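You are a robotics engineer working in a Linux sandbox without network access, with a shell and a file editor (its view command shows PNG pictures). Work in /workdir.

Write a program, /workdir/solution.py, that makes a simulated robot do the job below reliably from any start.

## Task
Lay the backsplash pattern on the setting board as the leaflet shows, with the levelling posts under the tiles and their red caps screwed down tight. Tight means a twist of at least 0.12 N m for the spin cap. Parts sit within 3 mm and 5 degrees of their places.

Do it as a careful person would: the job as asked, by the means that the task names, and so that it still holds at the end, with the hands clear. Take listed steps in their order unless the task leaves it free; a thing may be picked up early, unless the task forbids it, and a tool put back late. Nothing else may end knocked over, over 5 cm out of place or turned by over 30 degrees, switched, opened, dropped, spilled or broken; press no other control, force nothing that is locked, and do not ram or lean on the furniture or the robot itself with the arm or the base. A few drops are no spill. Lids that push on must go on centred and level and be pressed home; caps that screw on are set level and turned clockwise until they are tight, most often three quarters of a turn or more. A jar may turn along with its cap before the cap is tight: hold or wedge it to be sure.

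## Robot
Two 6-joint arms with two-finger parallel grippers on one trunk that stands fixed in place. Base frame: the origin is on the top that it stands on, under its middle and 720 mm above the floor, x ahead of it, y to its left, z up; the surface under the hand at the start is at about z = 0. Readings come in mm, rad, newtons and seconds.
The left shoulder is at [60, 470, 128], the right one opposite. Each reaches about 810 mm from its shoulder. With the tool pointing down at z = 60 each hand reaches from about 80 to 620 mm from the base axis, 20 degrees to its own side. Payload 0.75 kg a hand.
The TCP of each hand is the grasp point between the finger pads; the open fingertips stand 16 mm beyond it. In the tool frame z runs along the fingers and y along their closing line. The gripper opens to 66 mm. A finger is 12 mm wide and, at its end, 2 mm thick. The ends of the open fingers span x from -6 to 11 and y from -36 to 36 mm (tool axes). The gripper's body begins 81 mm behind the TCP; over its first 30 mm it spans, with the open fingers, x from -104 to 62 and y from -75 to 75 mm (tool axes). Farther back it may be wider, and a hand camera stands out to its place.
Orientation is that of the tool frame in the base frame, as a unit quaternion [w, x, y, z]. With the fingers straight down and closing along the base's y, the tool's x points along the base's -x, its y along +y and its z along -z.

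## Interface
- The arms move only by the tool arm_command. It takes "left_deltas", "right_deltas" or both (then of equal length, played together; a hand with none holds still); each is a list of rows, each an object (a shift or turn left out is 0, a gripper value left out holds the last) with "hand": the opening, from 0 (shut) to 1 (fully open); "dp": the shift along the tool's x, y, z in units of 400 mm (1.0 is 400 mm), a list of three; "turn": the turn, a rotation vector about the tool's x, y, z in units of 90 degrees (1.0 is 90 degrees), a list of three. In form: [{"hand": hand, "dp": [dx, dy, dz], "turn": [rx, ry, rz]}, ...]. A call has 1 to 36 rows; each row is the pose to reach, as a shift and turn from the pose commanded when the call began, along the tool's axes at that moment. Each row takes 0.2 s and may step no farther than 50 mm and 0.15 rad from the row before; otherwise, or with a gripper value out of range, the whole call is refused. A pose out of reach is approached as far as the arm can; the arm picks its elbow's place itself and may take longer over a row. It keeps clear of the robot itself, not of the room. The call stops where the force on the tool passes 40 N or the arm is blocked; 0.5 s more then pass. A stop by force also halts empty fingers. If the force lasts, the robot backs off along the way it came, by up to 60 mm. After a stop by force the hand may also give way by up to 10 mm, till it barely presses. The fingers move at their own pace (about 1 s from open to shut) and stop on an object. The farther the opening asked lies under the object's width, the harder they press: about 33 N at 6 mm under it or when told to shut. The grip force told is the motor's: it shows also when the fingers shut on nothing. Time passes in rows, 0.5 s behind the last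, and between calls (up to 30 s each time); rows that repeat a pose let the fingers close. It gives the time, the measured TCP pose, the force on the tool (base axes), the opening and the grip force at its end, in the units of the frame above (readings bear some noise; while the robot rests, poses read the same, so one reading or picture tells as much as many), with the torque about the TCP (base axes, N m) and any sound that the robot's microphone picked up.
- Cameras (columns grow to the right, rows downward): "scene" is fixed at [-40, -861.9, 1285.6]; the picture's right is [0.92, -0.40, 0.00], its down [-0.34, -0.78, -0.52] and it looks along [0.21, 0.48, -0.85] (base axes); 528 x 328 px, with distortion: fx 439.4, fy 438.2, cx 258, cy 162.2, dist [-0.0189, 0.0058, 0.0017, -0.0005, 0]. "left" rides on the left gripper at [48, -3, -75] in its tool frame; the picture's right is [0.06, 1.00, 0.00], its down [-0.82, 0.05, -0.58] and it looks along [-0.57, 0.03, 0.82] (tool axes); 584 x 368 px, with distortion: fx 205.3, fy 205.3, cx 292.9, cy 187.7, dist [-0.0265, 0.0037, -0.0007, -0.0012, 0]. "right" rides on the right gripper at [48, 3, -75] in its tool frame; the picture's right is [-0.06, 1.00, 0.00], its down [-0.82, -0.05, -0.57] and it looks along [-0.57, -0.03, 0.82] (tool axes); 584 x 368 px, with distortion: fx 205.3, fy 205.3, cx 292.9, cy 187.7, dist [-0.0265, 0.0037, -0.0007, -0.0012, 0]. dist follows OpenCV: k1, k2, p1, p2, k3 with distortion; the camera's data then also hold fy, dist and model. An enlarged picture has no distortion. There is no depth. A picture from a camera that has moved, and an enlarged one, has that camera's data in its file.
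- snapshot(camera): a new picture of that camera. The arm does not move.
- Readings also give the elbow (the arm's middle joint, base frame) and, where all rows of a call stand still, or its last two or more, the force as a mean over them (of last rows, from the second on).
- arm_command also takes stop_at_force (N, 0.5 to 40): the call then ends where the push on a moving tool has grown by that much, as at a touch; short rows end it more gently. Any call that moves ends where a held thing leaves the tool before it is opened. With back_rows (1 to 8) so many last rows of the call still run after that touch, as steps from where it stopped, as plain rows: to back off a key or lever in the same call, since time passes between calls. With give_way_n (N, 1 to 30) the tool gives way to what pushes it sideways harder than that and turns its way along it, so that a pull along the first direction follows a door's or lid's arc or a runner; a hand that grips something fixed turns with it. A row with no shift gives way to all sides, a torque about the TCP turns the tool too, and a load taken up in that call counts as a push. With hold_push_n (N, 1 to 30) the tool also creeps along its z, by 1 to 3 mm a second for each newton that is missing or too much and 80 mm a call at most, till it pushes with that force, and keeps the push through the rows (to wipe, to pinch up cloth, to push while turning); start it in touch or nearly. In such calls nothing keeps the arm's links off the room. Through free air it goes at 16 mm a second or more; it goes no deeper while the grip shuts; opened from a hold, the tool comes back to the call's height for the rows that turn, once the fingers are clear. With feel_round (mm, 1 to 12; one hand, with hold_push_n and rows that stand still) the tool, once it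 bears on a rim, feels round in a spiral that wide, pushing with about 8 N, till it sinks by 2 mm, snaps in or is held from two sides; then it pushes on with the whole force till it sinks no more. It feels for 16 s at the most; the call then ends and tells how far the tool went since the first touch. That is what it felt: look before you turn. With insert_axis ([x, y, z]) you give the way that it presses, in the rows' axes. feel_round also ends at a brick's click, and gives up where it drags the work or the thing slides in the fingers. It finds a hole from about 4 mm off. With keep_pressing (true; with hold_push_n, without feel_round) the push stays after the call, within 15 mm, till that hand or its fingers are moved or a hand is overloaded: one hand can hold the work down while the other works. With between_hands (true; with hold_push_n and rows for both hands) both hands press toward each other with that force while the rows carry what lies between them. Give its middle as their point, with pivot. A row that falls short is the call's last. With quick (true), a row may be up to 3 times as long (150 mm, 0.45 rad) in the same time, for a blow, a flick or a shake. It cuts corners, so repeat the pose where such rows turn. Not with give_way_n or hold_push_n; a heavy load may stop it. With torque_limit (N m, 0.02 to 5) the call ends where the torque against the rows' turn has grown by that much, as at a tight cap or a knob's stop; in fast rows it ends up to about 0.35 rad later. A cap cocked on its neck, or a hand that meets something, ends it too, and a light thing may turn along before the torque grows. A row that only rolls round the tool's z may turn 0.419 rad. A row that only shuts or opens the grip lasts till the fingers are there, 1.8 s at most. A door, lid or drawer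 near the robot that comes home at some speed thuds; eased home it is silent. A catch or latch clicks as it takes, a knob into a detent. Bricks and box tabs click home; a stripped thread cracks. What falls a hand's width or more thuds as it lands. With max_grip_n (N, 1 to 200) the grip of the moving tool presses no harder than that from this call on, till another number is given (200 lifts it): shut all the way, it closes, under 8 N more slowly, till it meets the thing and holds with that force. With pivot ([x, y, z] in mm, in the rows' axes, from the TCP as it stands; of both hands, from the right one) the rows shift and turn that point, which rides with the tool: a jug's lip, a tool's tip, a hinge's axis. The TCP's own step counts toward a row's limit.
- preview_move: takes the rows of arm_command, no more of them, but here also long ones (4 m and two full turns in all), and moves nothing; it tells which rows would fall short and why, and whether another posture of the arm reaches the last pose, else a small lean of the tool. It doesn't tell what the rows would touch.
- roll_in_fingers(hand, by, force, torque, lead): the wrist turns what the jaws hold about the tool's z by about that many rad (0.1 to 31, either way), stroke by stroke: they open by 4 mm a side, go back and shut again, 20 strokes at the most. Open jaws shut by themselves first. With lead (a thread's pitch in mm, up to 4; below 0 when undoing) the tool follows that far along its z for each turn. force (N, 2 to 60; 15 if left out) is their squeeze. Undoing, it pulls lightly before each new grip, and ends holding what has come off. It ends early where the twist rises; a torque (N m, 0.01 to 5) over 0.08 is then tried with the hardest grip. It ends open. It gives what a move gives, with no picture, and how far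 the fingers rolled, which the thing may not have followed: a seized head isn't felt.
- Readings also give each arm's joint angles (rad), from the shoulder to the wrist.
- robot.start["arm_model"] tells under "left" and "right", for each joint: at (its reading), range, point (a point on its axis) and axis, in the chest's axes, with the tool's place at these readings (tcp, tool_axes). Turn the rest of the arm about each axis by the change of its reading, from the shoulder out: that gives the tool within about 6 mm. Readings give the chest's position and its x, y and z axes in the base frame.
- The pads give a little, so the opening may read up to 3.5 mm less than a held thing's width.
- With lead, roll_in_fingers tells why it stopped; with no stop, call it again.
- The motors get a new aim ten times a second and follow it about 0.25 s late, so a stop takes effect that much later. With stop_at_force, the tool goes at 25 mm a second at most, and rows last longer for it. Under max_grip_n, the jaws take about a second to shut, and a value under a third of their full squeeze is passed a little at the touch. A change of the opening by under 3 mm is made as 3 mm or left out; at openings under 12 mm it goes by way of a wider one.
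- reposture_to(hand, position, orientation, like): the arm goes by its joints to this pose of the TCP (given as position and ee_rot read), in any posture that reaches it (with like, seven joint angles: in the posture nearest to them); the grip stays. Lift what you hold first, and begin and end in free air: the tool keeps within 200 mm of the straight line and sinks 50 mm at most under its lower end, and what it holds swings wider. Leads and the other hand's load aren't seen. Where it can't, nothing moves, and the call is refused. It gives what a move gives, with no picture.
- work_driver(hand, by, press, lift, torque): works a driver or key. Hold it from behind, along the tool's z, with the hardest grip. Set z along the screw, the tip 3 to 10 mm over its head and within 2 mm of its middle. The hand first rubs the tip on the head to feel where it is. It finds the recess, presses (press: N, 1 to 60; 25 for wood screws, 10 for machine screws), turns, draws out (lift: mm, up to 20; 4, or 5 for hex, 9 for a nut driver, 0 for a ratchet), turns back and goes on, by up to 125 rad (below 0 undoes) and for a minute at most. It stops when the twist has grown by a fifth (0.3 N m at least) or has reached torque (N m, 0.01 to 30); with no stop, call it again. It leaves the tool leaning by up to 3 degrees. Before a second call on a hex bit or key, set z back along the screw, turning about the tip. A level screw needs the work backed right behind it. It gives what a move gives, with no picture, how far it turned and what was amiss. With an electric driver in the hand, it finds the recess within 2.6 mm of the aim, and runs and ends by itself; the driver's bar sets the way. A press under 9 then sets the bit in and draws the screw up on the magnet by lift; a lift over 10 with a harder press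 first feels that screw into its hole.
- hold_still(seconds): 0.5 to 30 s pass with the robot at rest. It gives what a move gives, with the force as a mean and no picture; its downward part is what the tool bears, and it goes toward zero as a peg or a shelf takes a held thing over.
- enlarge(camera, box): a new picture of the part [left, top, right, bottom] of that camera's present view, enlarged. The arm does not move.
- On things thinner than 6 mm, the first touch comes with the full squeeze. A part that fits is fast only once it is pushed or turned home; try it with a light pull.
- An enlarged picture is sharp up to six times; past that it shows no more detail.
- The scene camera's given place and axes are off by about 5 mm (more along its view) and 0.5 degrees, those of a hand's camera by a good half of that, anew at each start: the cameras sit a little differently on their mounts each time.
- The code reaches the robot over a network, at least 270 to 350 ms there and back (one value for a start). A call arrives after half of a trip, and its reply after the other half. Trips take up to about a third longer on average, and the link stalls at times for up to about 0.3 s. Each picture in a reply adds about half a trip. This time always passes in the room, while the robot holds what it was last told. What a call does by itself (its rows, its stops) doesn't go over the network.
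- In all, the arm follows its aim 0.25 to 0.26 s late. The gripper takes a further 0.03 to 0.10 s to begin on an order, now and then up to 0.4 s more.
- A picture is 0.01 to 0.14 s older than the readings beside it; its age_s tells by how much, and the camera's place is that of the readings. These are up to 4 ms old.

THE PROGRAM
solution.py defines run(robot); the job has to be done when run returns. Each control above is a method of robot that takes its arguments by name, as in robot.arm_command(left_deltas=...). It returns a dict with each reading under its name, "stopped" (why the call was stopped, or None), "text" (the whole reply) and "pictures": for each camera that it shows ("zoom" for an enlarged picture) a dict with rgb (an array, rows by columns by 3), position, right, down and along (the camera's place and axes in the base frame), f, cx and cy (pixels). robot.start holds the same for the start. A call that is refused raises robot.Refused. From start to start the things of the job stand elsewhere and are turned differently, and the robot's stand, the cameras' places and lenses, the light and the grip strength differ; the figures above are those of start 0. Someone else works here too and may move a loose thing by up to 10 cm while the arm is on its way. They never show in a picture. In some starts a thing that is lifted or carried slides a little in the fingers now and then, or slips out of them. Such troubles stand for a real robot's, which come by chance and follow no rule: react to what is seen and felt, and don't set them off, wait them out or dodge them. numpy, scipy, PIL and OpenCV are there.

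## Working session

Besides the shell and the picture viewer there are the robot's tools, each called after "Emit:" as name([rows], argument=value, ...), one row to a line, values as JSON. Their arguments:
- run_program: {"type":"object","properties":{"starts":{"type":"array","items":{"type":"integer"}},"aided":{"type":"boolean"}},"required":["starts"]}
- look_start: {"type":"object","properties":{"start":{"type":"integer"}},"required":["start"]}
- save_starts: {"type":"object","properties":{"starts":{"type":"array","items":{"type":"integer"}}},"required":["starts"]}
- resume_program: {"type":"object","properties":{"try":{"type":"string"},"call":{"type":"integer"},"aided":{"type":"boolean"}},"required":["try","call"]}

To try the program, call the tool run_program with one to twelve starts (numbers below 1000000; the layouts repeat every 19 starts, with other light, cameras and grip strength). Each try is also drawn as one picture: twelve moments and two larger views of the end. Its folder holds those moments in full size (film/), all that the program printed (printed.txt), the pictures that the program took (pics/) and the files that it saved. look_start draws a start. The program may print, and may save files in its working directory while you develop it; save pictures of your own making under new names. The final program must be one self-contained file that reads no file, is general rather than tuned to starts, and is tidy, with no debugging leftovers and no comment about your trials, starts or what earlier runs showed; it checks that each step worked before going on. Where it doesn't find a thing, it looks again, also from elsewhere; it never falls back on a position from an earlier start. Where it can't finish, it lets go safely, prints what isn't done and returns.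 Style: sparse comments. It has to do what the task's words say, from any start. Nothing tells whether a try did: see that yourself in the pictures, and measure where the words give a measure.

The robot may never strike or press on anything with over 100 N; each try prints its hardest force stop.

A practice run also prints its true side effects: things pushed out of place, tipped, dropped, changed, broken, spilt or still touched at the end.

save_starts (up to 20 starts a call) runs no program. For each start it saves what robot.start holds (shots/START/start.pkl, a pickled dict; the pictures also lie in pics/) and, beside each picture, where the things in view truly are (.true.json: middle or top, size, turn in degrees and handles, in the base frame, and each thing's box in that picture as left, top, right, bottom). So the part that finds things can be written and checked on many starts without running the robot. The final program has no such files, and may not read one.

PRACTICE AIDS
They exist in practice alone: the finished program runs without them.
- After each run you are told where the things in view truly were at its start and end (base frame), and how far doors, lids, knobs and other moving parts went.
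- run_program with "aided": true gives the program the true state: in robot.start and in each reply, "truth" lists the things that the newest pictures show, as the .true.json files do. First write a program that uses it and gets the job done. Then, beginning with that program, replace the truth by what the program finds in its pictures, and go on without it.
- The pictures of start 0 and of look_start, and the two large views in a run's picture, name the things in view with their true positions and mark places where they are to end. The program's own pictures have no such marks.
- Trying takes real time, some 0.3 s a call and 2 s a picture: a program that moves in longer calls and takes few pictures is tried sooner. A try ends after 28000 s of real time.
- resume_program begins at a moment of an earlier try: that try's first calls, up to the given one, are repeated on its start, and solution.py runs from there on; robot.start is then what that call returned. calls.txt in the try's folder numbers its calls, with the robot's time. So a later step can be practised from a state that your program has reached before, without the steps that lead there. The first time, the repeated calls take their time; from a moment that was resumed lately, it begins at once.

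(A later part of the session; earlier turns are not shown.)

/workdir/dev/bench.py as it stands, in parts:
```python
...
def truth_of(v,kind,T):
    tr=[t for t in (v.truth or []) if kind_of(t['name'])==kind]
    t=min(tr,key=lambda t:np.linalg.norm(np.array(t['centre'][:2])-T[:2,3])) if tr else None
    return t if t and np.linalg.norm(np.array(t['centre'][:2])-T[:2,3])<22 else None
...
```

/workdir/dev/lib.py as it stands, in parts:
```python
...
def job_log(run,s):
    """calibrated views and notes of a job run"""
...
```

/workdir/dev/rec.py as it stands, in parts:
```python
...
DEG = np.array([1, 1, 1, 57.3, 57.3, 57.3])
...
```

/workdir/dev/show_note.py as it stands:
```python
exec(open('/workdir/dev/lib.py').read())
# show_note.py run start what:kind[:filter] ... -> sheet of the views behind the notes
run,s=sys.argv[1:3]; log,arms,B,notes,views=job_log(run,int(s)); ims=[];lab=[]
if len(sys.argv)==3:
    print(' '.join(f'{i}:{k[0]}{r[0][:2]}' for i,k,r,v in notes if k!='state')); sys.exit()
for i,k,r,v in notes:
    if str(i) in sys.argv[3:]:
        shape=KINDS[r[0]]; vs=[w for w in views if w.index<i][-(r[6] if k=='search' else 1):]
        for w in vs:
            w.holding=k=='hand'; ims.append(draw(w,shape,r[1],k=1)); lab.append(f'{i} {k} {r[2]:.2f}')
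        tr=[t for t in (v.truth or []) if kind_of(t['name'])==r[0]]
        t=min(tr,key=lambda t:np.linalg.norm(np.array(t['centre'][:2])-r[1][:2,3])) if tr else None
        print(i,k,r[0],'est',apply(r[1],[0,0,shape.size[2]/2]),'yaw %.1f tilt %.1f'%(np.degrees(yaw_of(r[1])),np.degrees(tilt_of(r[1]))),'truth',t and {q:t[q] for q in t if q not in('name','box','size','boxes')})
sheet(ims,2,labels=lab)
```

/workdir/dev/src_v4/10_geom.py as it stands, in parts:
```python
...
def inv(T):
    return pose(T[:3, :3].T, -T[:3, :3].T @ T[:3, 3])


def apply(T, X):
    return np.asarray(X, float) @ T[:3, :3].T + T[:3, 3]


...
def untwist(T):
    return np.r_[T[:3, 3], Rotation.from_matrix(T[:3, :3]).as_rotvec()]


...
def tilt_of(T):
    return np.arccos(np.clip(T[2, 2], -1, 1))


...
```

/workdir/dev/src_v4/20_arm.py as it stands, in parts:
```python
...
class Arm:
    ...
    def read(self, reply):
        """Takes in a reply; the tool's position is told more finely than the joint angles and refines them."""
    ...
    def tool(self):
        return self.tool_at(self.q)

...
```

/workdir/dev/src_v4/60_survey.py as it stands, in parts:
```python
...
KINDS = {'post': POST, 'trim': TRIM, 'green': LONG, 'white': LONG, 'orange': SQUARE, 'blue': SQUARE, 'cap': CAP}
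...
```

```bash
cd /workdir && cat dev/b_hand.py; cat > dev/hand_truth.py <<'E'
"""in-hand estimates against the truth, from the logs as they were made"""
exec(open('/workdir/dev/bench.py').read())
import collections
st=collections.defaultdict(list)
for run,ss in ((sys.argv[1],sys.argv[2:]),):
  for s in ss:
    log,arms,B,notes,views=job_log(run,int(s)); prev=None
    for i,k,r,v in notes:
        if k=='inspect': t=truth_of(v,r[0],r[1]); off=None if t is None else np.array(t['centre'])-apply(r[1],[0,0,KINDS[r[0]].size[2]/2]); off_z=0
        if k!='hand': continue
        kind,best,share,held=r; sh=KINDS[kind]; t=truth_of(v,kind,best)
        if t is None: continue
        before=v.tool@held; mid=[0,0,sh.size[2]/2]
        ez=apply(best,mid)[2]-t['centre'][2]; bz=apply(before,mid)[2]-t['centre'][2]
        et=np.degrees(tilt_of(best))-t['tilt']; bt=np.degrees(tilt_of(before))-t['tilt']
        st[sh.name].append((ez,et))
        d=untwist(inv(before)@best)*DEG
        if abs(ez)>1.8 or abs(et)>2.2 or abs(bz-ez)>2 or abs(d[0])>2.5: print(s,i,kind,'%.2f'%share,'change',d[[0,2,4]],'z err before %.1f after %.1f'%(bz,ez),'tilt err before %.1f after %.1f true %d'%(bt,et,t['tilt']))
for k,v in st.items(): v=np.array(v); print(k,len(v),'z %.2f+-%.2f'%(v[:,0].mean(),v[:,0].std()),'tilt %.2f+-%.2f'%(v[:,1].mean(),v[:,1].std()))
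E
python3 dev/hand_truth.py 016 2 11 12 13 16 17 > /tmp/h1.txt & python3 dev/hand_truth.py 016 18 21 31 35 36 37 > /tmp/h2.txt; wait; cat /tmp/h1.txt /tmp/h2.txt
```

```text
exec(open('/workdir/dev/bench.py').read())
if os.environ.get('PRE'): exec(os.environ['PRE'])
import collections
run=sys.argv[1]; st=collections.defaultdict(list); t0=time.time(); only=os.environ.get('ONLY')
for s in map(int,sys.argv[2:]):
    log,arms,B,notes,views=job_log(run,s); j=Job.__new__(Job); j.robot=NoteRobot(); part=None
    for i,k,r,v in notes:
        if k=='inspect': part=Part(r[0],r[1]); part.colour=face_colour(v,part.shape,r[1],v.clear())
        if k=='hand' and (not only or r[0] in only):
            if part.held is None: part.held=first=r[3]
            v.holding=True; close_up=lambda *a: v; a=v.arm; a.load=part; a.q=v.q; before=part.held
            j.in_hand(a); sh=j.robot.last[3]; t=truth_of(v,r[0],v.tool@part.held); d=untwist(inv(before)@part.held)*DEG
            dz=np.nan if t is None else apply(v.tool@part.held,[0,0,part.shape.size[2]/2])[2]-t['centre'][2]
            st[part.shape.name].append((sh,dz))
            if np.abs(d[:3]).max()>2 or abs(d[4])>2.5 or sh<0.6 or abs(dz)>2.8: print(s,i,r[0],'%.2f'%sh,d,'dz %.1f'%dz,'tilt %.1f'%np.degrees(tilt_of(v.tool@part.held)),t and t['tilt'])
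for k,v in st.items(): v=np.array(v); print(k,len(v),'share min/mean %.2f %.2f'%(v[:,0].min(),v[:,0].mean()),'dz %.2f+-%.2f'%(np.nanmean(v[:,1]),np.nanstd(v[:,1])))
print('time %.0f'%(time.time()-t0))
2 280 trim 0.81 change [-0.32 -2.43  2.45] z err before 1.5 after -0.9 tilt err before -4.0 after -1.7 true 5
2 531 white 0.75 change [-0.03  0.74 -0.24] z err before -0.8 after -0.0 tilt err before 5.5 after 5.5 true 1
2 537 white 0.76 change [-0.11 -0.17  0.61] z err before 0.3 after 0.1 tilt err before -4.8 after -4.5 true 5
2 540 white 0.79 change [ 0.14 -0.08  0.26] z err before 0.3 after 0.2 tilt err before -4.9 after -4.8 true 5
2 686 white 0.98 change [ 0.1  -0.72 -0.08] z err before -1.4 after -2.1 tilt err before 0.2 after 0.2 true 0
11 214 post 0.76 change [ 0.82  1.93 -6.12] z err before 0.2 after 2.0 tilt err before -0.7 after 5.2 true 1
11 232 post 0.81 change [-0.84 -0.16  0.03] z err before 2.3 after 2.2 tilt err before -3.4 after -3.4 true 4
11 292 trim 0.65 change [ 4.16 -2.13  0.19] z err before 0.5 after -1.6 tilt err before -0.8 after -0.8 true 1
12 563 green 0.89 change [ 0.4  -0.85  0.95] z err before -2.1 after -3.0 tilt err before 0.1 after 1.0 true 0
13 126 post 0.79 change [ 0.77  0.6  -3.01] z err before -0.2 after 0.4 tilt err before 0.2 after 3.1 true 0
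13 129 post 0.78 change [ 0.02  0.01 -0.08] z err before 0.4 after 0.4 tilt err before -3.3 after -3.2 true 4
13 132 post 0.78 change [ 0.02  0.   -0.05] z err before 0.7 after 0.7 tilt err before -2.5 after -2.5 true 3
13 421 blue 0.96 change [-1.6  -7.02 -0.23] z err before 5.7 after -1.3 tilt err before 0.5 after 0.8 true 0
13 608 orange 0.98 change [ 0.04 -4.08  0.15] z err before 3.9 after -0.2 tilt err before -0.7 after -0.6 true 1
16 304 green 0.79 change [-1.1  -3.4   2.98] z err before 2.9 after -0.5 tilt err before -3.5 after -1.5 true 4
16 431 blue 0.97 change [ 0.08 -1.32  0.48] z err before -0.6 after -2.0 tilt err before 0.4 after 0.9 true 0
16 609 white 0.66 change [-1.23 -5.05 18.2 ] z err before 3.0 after -2.3 tilt err before -20.9 after -2.9 true 21
16 612 white 1.00 change [-2.76  1.02  2.47] z err before -1.9 after -0.9 tilt err before -2.8 after -0.4 true 4
17 640 orange 0.98 change [ 0.59 -0.89 -0.02] z err before -0.9 after -1.8 tilt err before 0.2 after 0.2 true 0
levelling post 66 z -0.08+-0.65 tilt 0.07+-1.14
pencil trim 47 z -0.39+-0.65 tilt 0.05+-0.56
long tile 132 z -0.58+-0.59 tilt 0.00+-0.88
square tile 70 z -0.92+-0.46 tilt 0.13+-0.47
spin cap 27 z -0.66+-0.36 tilt 0.03+-0.47
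18 472 blue 0.97 change [ 0.12 -3.34 -0.4 ] z err before 0.1 after -3.3 tilt err before -0.3 after 0.1 true 1
18 643 green 0.69 change [-0.84 -4.55  5.63] z err before 3.6 after -0.9 tilt err before -6.5 after -1.0 true 7
21 91 post 0.82 change [ 1.   -4.46  0.5 ] z err before 2.6 after -1.9 tilt err before -0.5 after -0.4 true 1
21 94 post 0.85 change [-0.09  0.15  0.06] z err before -2.3 after -2.1 tilt err before -0.4 after -0.4 true 1
21 130 post 0.88 change [-0.92 -0.5  -0.32] z err before 4.2 after 3.7 tilt err before -1.1 after -1.0 true 2
21 133 post 0.66 change [ 0.7  -0.28 -0.42] z err before 4.3 after 4.1 tilt err before -1.5 after -1.2 true 2
21 259 trim 0.82 change [ 1.11 -5.7  -0.57] z err before 0.6 after -5.1 tilt err before -2.0 after -2.5 true 3
21 262 trim 0.76 change [-0.01  0.08  0.12] z err before -5.4 after -5.3 tilt err before -2.6 after -2.7 true 3
21 276 trim 0.71 change [-0.05  0.05  0.04] z err before -5.5 after -5.5 tilt err before -2.3 after -2.2 true 3
21 309 trim 0.71 change [ 0.34 -3.6   0.06] z err before 2.6 after -1.0 tilt err before -1.6 after -1.6 true 2
21 402 orange 1.00 change [ 0.73 -0.76  0.26] z err before -1.7 after -2.5 tilt err before 0.4 after 0.7 true 0
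21 429 orange 0.99 change [ 0.79 -1.22  0.51] z err before 0.5 after -1.0 tilt err before 2.3 after 2.8 true 31
21 433 orange 0.98 change [ 0.98 -5.35 -0.38] z err before 4.4 after -1.0 tilt err before -1.8 after -1.8 true 2
21 640 white 0.72 change [-0.2  -0.67 -0.24] z err before -0.2 after -0.9 tilt err before 6.4 after 6.4 true 0
21 646 white 0.65 change [-0.21 -0.18  0.26] z err before 0.1 after -0.1 tilt err before -5.4 after -5.6 true 6
21 787 white 0.72 change [ 0.29 -0.15 -0.53] z err before -0.7 after -0.9 tilt err before 6.9 after 6.9 true 0
21 790 white 0.74 change [ 0.25 -0.22 -0.25] z err before -0.0 after -0.2 tilt err before -6.7 after -6.5 true 7
21 793 white 0.72 change [-0.06 -0.08  0.15] z err before -0.0 after -0.1 tilt err before -6.4 after -6.5 true 7
31 275 trim 0.79 change [ 1.13 -0.7   1.2 ] z err before -0.8 after -1.5 tilt err before -7.4 after -7.3 true 11
31 278 trim 0.84 change [ 0.17 -0.48  0.31] z err before 0.1 after -0.4 tilt err before -7.4 after -7.5 true 8
31 281 trim 0.75 change [-0.01 -0.17  0.03] z err before 0.1 after -0.1 tilt err before -6.9 after -6.9 true 7
31 289 trim 0.79 change [ 0.15 -0.16  1.08] z err before 0.1 after -0.1 tilt err before -5.5 after -4.5 true 6
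31 477 blue 0.98 change [ 0.08 -5.58  0.76] z err before 4.8 after -0.7 tilt err before -2.1 after -1.4 true 3
31 598 green 0.96 change [ 0.81 -2.19 -0.39] z err before -0.2 after -2.4 tilt err before 0.0 after 0.4 true 0
31 740 orange 0.96 change [ 0.04 -1.37  0.65] z err before -0.8 after -2.1 tilt err before 0.2 after 0.7 true 0
35 557 white 0.92 change [  2.56   1.82 -14.68] z err before -1.9 after -0.3 tilt err before -16.2 after -2.0 true 17
35 566 white 0.87 change [-2.23 -1.09  1.52] z err before 0.5 after -0.6 tilt err before -6.5 after -5.0 true 7
36 438 blue 0.96 change [ 0.28 -1.46  0.79] z err before -0.6 after -2.1 tilt err before 0.1 after 0.8 true 0
36 455 blue 0.95 change [ 0.02 -0.05 -0.04] z err before -2.2 after -2.2 tilt err before 0.2 after 0.2 true 0
36 585 white 0.95 change [-0.32 -1.    0.61] z err before -1.3 after -2.3 tilt err before 0.6 after 0.7 true 0
37 172 post 0.63 change [0.96 0.56 0.41] z err before 1.2 after 1.8 tilt err before -0.4 after -0.7 true 1
37 206 trim 0.73 change [ 0.53 -3.79 -2.58] z err before 0.3 after -3.5 tilt err before 0.4 after 2.9 true 0
37 211 trim 0.69 change [ 1.42 -0.31  0.69] z err before -3.0 after -3.3 tilt err before -2.8 after -2.1 true 3
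37 214 trim 0.71 change [ 0.63 -3.45 -3.11] z err before -3.0 after -6.4 tilt err before -0.4 after 2.7 true 1
37 393 blue 0.96 change [ 0.18 -2.75 -0.28] z err before -0.3 after -3.0 tilt err before 0.1 after 0.3 true 0
37 590 orange 0.94 change [ 0.42 -1.16  0.75] z err before -0.9 after -2.1 tilt err before 0.2 after 0.7 true 0
levelling post 70 z 0.01+-0.96 tilt -0.09+-0.69
pencil trim 47 z -1.04+-1.59 tilt -0.59+-2.14
long tile 128 z -0.54+-0.50 tilt -0.03+-1.41
square tile 74 z -1.17+-0.64 tilt 0.17+-0.68
spin cap 37 z -0.68+-0.37 tilt 0.01+-0.46
```

```bash
cd /workdir && python3 dev/show_note.py 016 21 259 262 309 130 133 91
```

```text
91 hand post est [302.63 -47.18  80.12] yaw 89.7 tilt 0.6 truth {'centre': [302.0, -48.0, 82.0], 'yaw': 90.0, 'tilt': 1, 'foot_top_z': [64.0, 101.0]}
130 hand post est [124.96  60.26  63.7 ] yaw -89.7 tilt 1.0 truth {'centre': [125.0, 60.0, 60.0], 'yaw': 90.0, 'tilt': 2, 'foot_top_z': [41.0, 79.0]}
133 hand post est [122.34  59.26  35.06] yaw -90.4 tilt 0.8 truth {'centre': [122.0, 60.0, 31.0], 'yaw': 90.0, 'tilt': 2, 'foot_top_z': [13.0, 50.0]}
259 hand trim est [419.71 -34.82  67.89] yaw 90.0 tilt 0.5 truth {'centre': [419.0, -35.0, 73.0], 'yaw': -90.0, 'tilt': 3, 'foot_top_z': [59.0, 87.0]}
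262 hand trim est [421.09 -32.92  52.69] yaw 89.9 tilt 0.3 truth {'centre': [420.0, -34.0, 58.0], 'yaw': -90.0, 'tilt': 3, 'foot_top_z': [45.0, 71.0]}
309 hand trim est [110.62  83.75  54.01] yaw -90.4 tilt 0.4 truth {'centre': [111.0, 86.0, 55.0], 'yaw': -90.0, 'tilt': 2, 'foot_top_z': [43.0, 67.0]}
```

View /tmp/m.png

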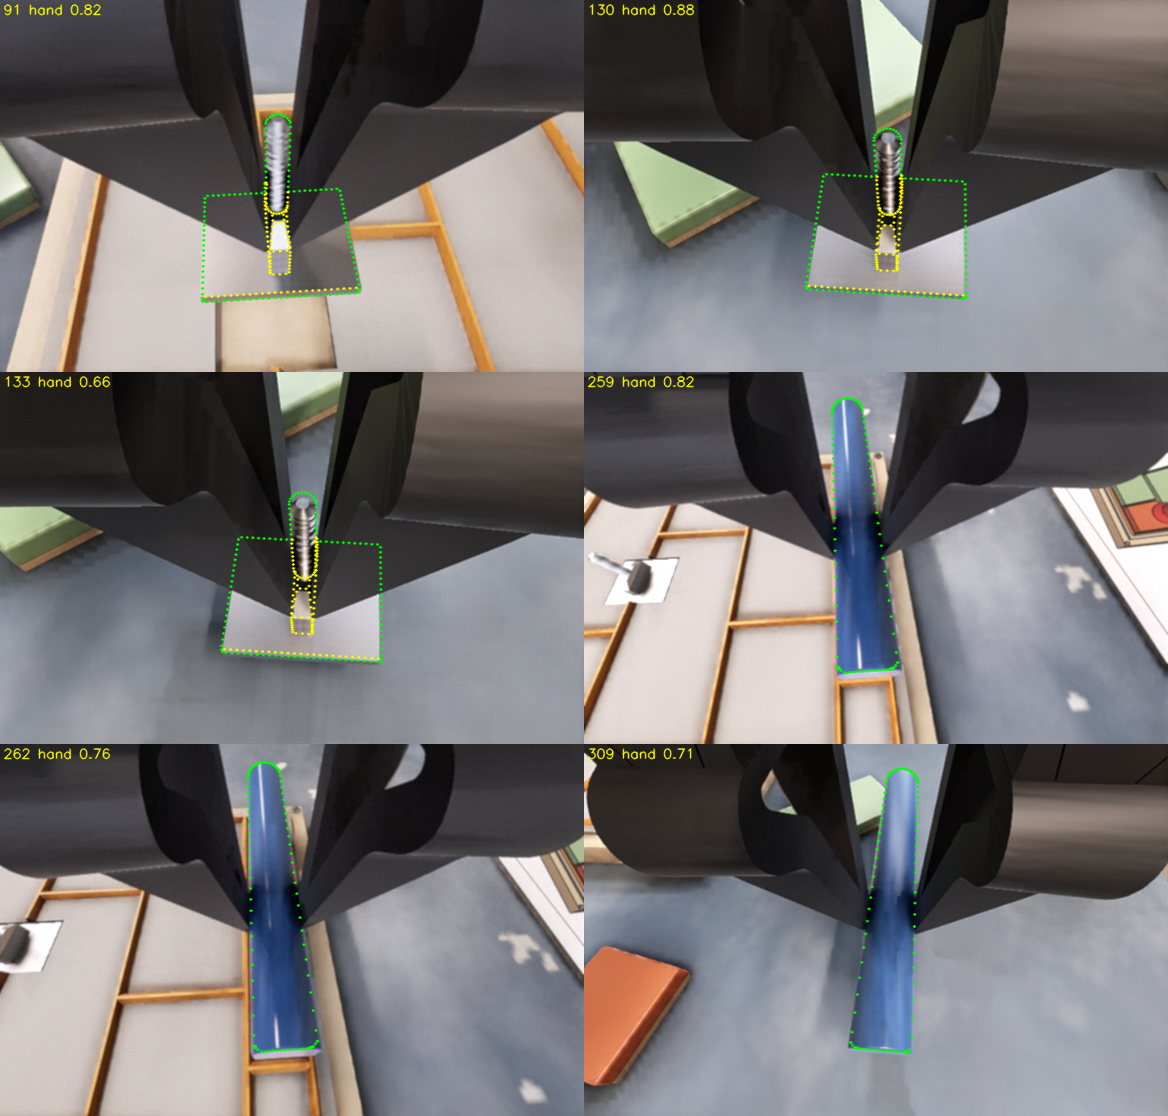

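```bash
cd /workdir && wc -l src/*.py && cat src/10_geom.py src/20_arm.py
```

```text
   75 src/10_geom.py
  216 src/20_arm.py
   98 src/30_shapes.py
  167 src/40_view.py
   95 src/45_board.py
   56 src/50_calib.py
  105 src/55_parts.py
  195 src/60_survey.py
  216 src/70_plan.py
   29 src/75_pattern.py
  509 src/80_job.py
   13 src/90_run.py
 1774 total
import copy
from collections import Counter
from contextlib import suppress
from functools import lru_cache
from itertools import product

import cv2
import numpy as np
from scipy import ndimage
from scipy.optimize import least_squares
from scipy.spatial import ConvexHull
from scipy.spatial.transform import Rotation

UP = np.array([0.0, 0.0, 1.0])


# ---------------------------------------------------------------- poses

def rot(axis, angle):
    c, s = np.cos(angle), np.sin(angle)
    i, j = (axis + 1) % 3, (axis + 2) % 3
    R = np.eye(3)
    R[i, i] = R[j, j] = c
    R[j, i], R[i, j] = s, -s
    return R


def pose(R=None, p=(0, 0, 0)):
    T = np.eye(4)
    if R is not None:
        T[:3, :3] = R
    T[:3, 3] = p
    return T


def flat(x, y, z=0.0, yaw=0.0):
    return pose(rot(2, yaw), (x, y, z))


def inv(T):
    return pose(T[:3, :3].T, -T[:3, :3].T @ T[:3, 3])


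def apply(T, X):
    return np.asarray(X, float) @ T[:3, :3].T + T[:3, 3]


def twist(v):
    return pose(Rotation.from_rotvec(v[3:]).as_matrix(), v[:3])


def untwist(T):
    return np.r_[T[:3, 3], Rotation.from_matrix(T[:3, :3]).as_rotvec()]


def raised(T, dz):
    return flat(0, 0, dz) @ T


def yaw_of(T):
    return np.arctan2(T[1, 0], T[0, 0])


def tilt_of(T):
    return np.arccos(np.clip(T[2, 2], -1, 1))


def wrap(angle, period=2 * np.pi):
    return (angle + period / 2) % period - period / 2


def pointing_down(p, yaw=0.0, lean=0.0):
    """Tool pose; the camera looks along yaw and a positive lean takes the wrist backwards."""
    return pose(rot(2, yaw) @ rot(1, -lean) @ np.diag([-1.0, 1.0, -1.0]), p)


# ---------------------------------------------------------------- arms

SIDE = {'left': -1, 'right': 1}
UPPER_ARM, FOREARM, HAND = np.array([59.55, 0.0, 300.0]), 300.0, 199.8
OPEN = 66.0
FRICTION = np.array([2.8, 11.0, 5.5, 2.5, 3.0, 3.0]) * 1e-3
STICTION = np.array([4.5, 14.0, 8.0, 4.5, 4.5, 4.5]) * 1e-3
SAG = np.array([0.0, -8.0, 0.0, 0.0, 0.0, 0.0]) * 1e-3


def shoulder(name):
    return np.array([60.0, -470.0 * SIDE[name], 128.0])


def forward(name, q):
    s = SIDE[name]
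    base = rot(2, s * q[0])
    fore = base @ rot(1, q[1] + q[2])
    R = fore @ rot(2, s * q[3]) @ rot(1, q[4]) @ rot(2, s * q[5])
    return pose(R, shoulder(name) + base @ rot(1, q[1]) @ UPPER_ARM + fore[:, 2] * FOREARM + R[:, 2] * HAND)


def inverse(name, T, bend=0.2):
    """Joint angles for a tool pose, or None; bend is the least bend of the elbow."""
    s = SIDE[name]
    w = T[:3, 3] - T[:3, 2] * HAND - shoulder(name)
    upper, crank = np.linalg.norm(UPPER_ARM), np.arctan2(UPPER_ARM[0], UPPER_ARM[2])
    c = (w @ w - upper ** 2 - FOREARM ** 2) / (2 * upper * FOREARM)
    if not -0.9 < c < np.cos(bend):
        return None
    e = np.arccos(c)
    turn = np.arctan2(w[1], w[0])
    lift = np.arctan2(np.hypot(w[0], w[1]), w[2]) - np.arctan2(FOREARM * np.sin(e), upper + FOREARM * np.cos(e))
    M = (rot(2, turn) @ rot(1, lift + e)).T @ T[:3, :3]
    return np.array([s * turn, lift - crank, e + crank, s * np.arctan2(M[1, 2], M[0, 2]),
                     np.arccos(np.clip(M[2, 2], -1, 1)), s * np.arctan2(M[2, 1], -M[2, 0])])


class Trouble(Exception):
    """The job cannot go on."""


class Blocked(Trouble):
    """A move cannot be made as planned."""


class Slipped(Trouble):
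    """The held part has left the fingers."""


class Arm:
    """One arm. Poses are true ones: the readings with the calibrated base and joint offsets applied."""

    def __init__(self, robot, name):
        self.robot, self.name = robot, name
        self.base, self.offset = np.eye(4), np.zeros(6)
        self.lag, self.load = np.zeros(6), None
        self.read(robot.start)
        self.before = self.q
        self.told_mount = inv(forward(name, self.q)) @ camera_pose(robot.start['pictures'][name])
        self.mount = self.told_mount.copy()
        self.wide = View(robot.start['pictures'][name], self)

    def read(self, reply):
        """Takes in a reply; the tool's position is told more finely than the joint angles and refines them."""
        q = np.delete(reply[self.name + '_joint angles'], 2)
        here = forward(self.name, q)[:3, 3]
        J = np.stack([(forward(self.name, q + d)[:3, 3] - here) / 1e-4 for d in np.eye(6) * 1e-4], 1)
        self.q = q + J.T @ np.linalg.solve(J @ J.T + 100 ** 2 * np.eye(3), reply[self.name + '_position'] - here)
        self.opening = reply[self.name + '_opening']
        self.torque = abs(reply[self.name + '_wrist_torque'][2])
        self.reply = reply

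    def tool_at(self, q):
        return self.base @ forward(self.name, q + self.offset)

    @property
    def tool(self):
        return self.tool_at(self.q)

    def joints(self, T, bend=0.3):
        q = inverse(self.name, inv(self.base) @ T, bend)
        if q is None:
            return None
        q = q - self.offset
        within = abs(q[0]) < 2.6 and -1.5 < q[1] < 1.17 and abs(q[3]) < 1.6 and 0.35 < q[4] < 2.14 and abs(q[5]) < 2.98
        return q if within else None

    def command(self, aims, hand=None, **options):
        """Plays aims (joint angles of the motors) as rows from the present aim."""
        origin = inv(forward(self.name, self.q + self.lag + SAG))
        rows = []
        for q in aims:
            step = untwist(origin @ forward(self.name, q + SAG))
            rows.append({'dp': (step[:3] / 400).tolist(), 'turn': (step[3:] / (np.pi / 2)).tolist()})
            if hand is not None:
                rows[-1]['hand'] = float(np.clip(hand / OPEN, 0, 1))
        self.before = self.q
        try:
            self.read(self.robot.arm_command(**{self.name + '_deltas': rows}, **options))
        except self.robot.Refused as refusal:
            raise Blocked(str(refusal))
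        stopped, short = self.reply['stopped'], 'out of reach' in self.reply['text']
        self.lag = -SAG if stopped else np.zeros(6) if short else aims[-1] - self.q
        if self.load and ('left the tool' in (stopped or '') or self.opening < max(self.load.shape.width - 6, 1.2)):
            raise Slipped('a %s slipped from the %s hand' % (self.load.shape.name, self.name))
        return not (stopped or short)

    def follow(self, path, free=True, **options):
        """Follows joint angles, leading each joint by its friction in the way that it has to go."""
        before, lead, aims = self.q, self.lag, []
        for i, q in enumerate(path):
            ahead = path[min(i + 2, len(path) - 1)] - before
            lead = np.where(np.abs(ahead) > 1.1e-3, np.sign(ahead) * FRICTION, np.clip(lead, -FRICTION, FRICTION))
            aims.append(q + lead)
            before = q
        start = self.q
        done = self.command(aims, **options)
        if done and free:
            moved = (self.q - start) * np.sign(lead) > 2.5e-3
            self.lag = np.where(moved | (np.abs(self.q - start) > 0.03), lead, np.clip(self.lag, -FRICTION, FRICTION))
        return done

    def path(self, start, goal, speed):
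        """Eased joint path that swings round the shoulder with the tool's radius and height blended evenly."""
        centre = shoulder(self.name)
        ends = [forward(self.name, q + self.offset)[:3, 3] - centre for q in (start, goal)]
        ends = np.array([(np.hypot(p[0], p[1]), np.arctan2(p[1], p[0]), p[2]) for p in ends])

        def at(t):
            q = start + (goal - start) * t
            r, a, z = ends[0] + (ends[1] - ends[0]) * t
            T = pose(forward(self.name, q + self.offset)[:3, :3], centre + (r * np.cos(a), r * np.sin(a), z))
            exact = inverse(self.name, T, 0.15)
            return q if exact is None else q + wrap(exact - self.offset - q)

        marks = [forward(self.name, at(t)) for t in np.linspace(0, 1, 9)]
        steps = np.array([untwist(inv(a) @ b) for a, b in zip(marks, marks[1:])])
        size = 8 * max(np.linalg.norm(steps[:, :3], axis=1).max() / speed, np.linalg.norm(steps[:, 3:], axis=1).max() / 0.115)
        pace = np.r_[0.5, np.ones(max(int(np.ceil(size)) - 1, 0)), 0.5, 0.2, 0.05]
        return [at(t) for t in np.cumsum(pace) / pace.sum()]

    def move(self, T, speed=34.0, **options):
        goal = self.joints(T, 0.2)
        if goal is None:
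            raise Blocked('a pose is out of reach')
        path = self.path(self.q, goal, speed)
        while path:
            count = len(path) if len(path) <= 26 else min(26, len(path) - 5)
            if not self.follow(path[:count], **options):
                return False
            path = path[count:]
        return True

    def miss(self, T):
        tool = self.tool
        return np.r_[T[:3, 3] - tool[:3, 3], Rotation.from_matrix(T[:3, :3] @ tool[:3, :3].T).as_rotvec()]

    def nudge(self, change):
        """Moves some joints by a little and eases the pull on the others, so that they stay stuck."""
        way, change = np.sign(change), np.clip(change, -0.02, 0.02)
        stuck = np.where(way * self.lag > FRICTION, np.minimum(np.abs(self.lag) + 1.5e-3, 0.035), 0)
        lead = np.where(way == 0, 0.5 * self.lag, way * np.max([np.abs(change) + FRICTION, STICTION, stuck], axis=0))
        start = self.q
        done = self.command([self.q + lead] * 2)
        self.lag = np.where((self.q - start) * way > 1.4e-3, way * FRICTION, self.lag)
        return done

    def settle(self, T, across=0.5, height=0.8, tries=8):
        """Closes in on T: with the large joints as far as friction lets them, the rest with the wrist."""
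        for turn in range(tries + 1):
            error = self.miss(T)
            J = np.stack([self.miss(self.tool_at(self.q + d)) / 1e-4 for d in np.eye(6) * 1e-4], 1)
            change = np.linalg.solve(J, error)
            if np.hypot(*error[:2]) < across and abs(error[2]) < height and np.abs(error[3:]).max() < 0.015:
                return True
            coarse = np.where(np.abs(change) > 3e-3, change, 0) * (1, 1, 1, 0, 0, 0)
            if abs(error[2] - J[2] @ coarse) > 0.8 * height:
                coarse[2] += (error[2] - J[2] @ coarse) / J[2, 2]
            rest = error - J @ coarse
            fine = np.linalg.solve(J[[0, 1, 5], 3:], rest[[0, 1, 5]])
            fine = np.where(np.abs(fine) > (3e-3 * across, 3e-3 * across, 5e-3), fine, 0)
            if turn == tries or not self.nudge(np.r_[coarse[:3], fine]):
                break
        return False

    def roll(self, by, step, **options):
        """Turns the wrist alone, clockwise as seen from above."""
        shares = np.linspace(0, 1, max(int(np.ceil(abs(by) / step)), 1) + 1)[1:]
        return self.command([self.q + self.lag + np.eye(6)[5] * SIDE[self.name] * by * share for share in shares], **options)

    @property
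    def wrist(self):
        return SIDE[self.name] * self.q[5]

    def grip(self, width):
        self.load = None
        self.command([self.q + self.lag], hand=width)

    def foresee(self, T):
        """A view without a picture of its own, for the geometry of the camera at a tool pose."""
        view = copy.copy(self.wide)
        view.opening = OPEN
        view.locate(T)
        return view

    def look(self, box=None):
        if box is None:
            return View(self.robot.snapshot(camera=self.name)['pictures'][self.name], self)
        return View(self.robot.enlarge(camera=self.name, box=[int(round(b)) for b in box])['pictures']['zoom'], self)


def camera_pose(picture):
    u, _, vt = np.linalg.svd(np.c_[picture['right'], picture['down'], picture['along']])
    return pose(u @ vt, picture['position'])
```

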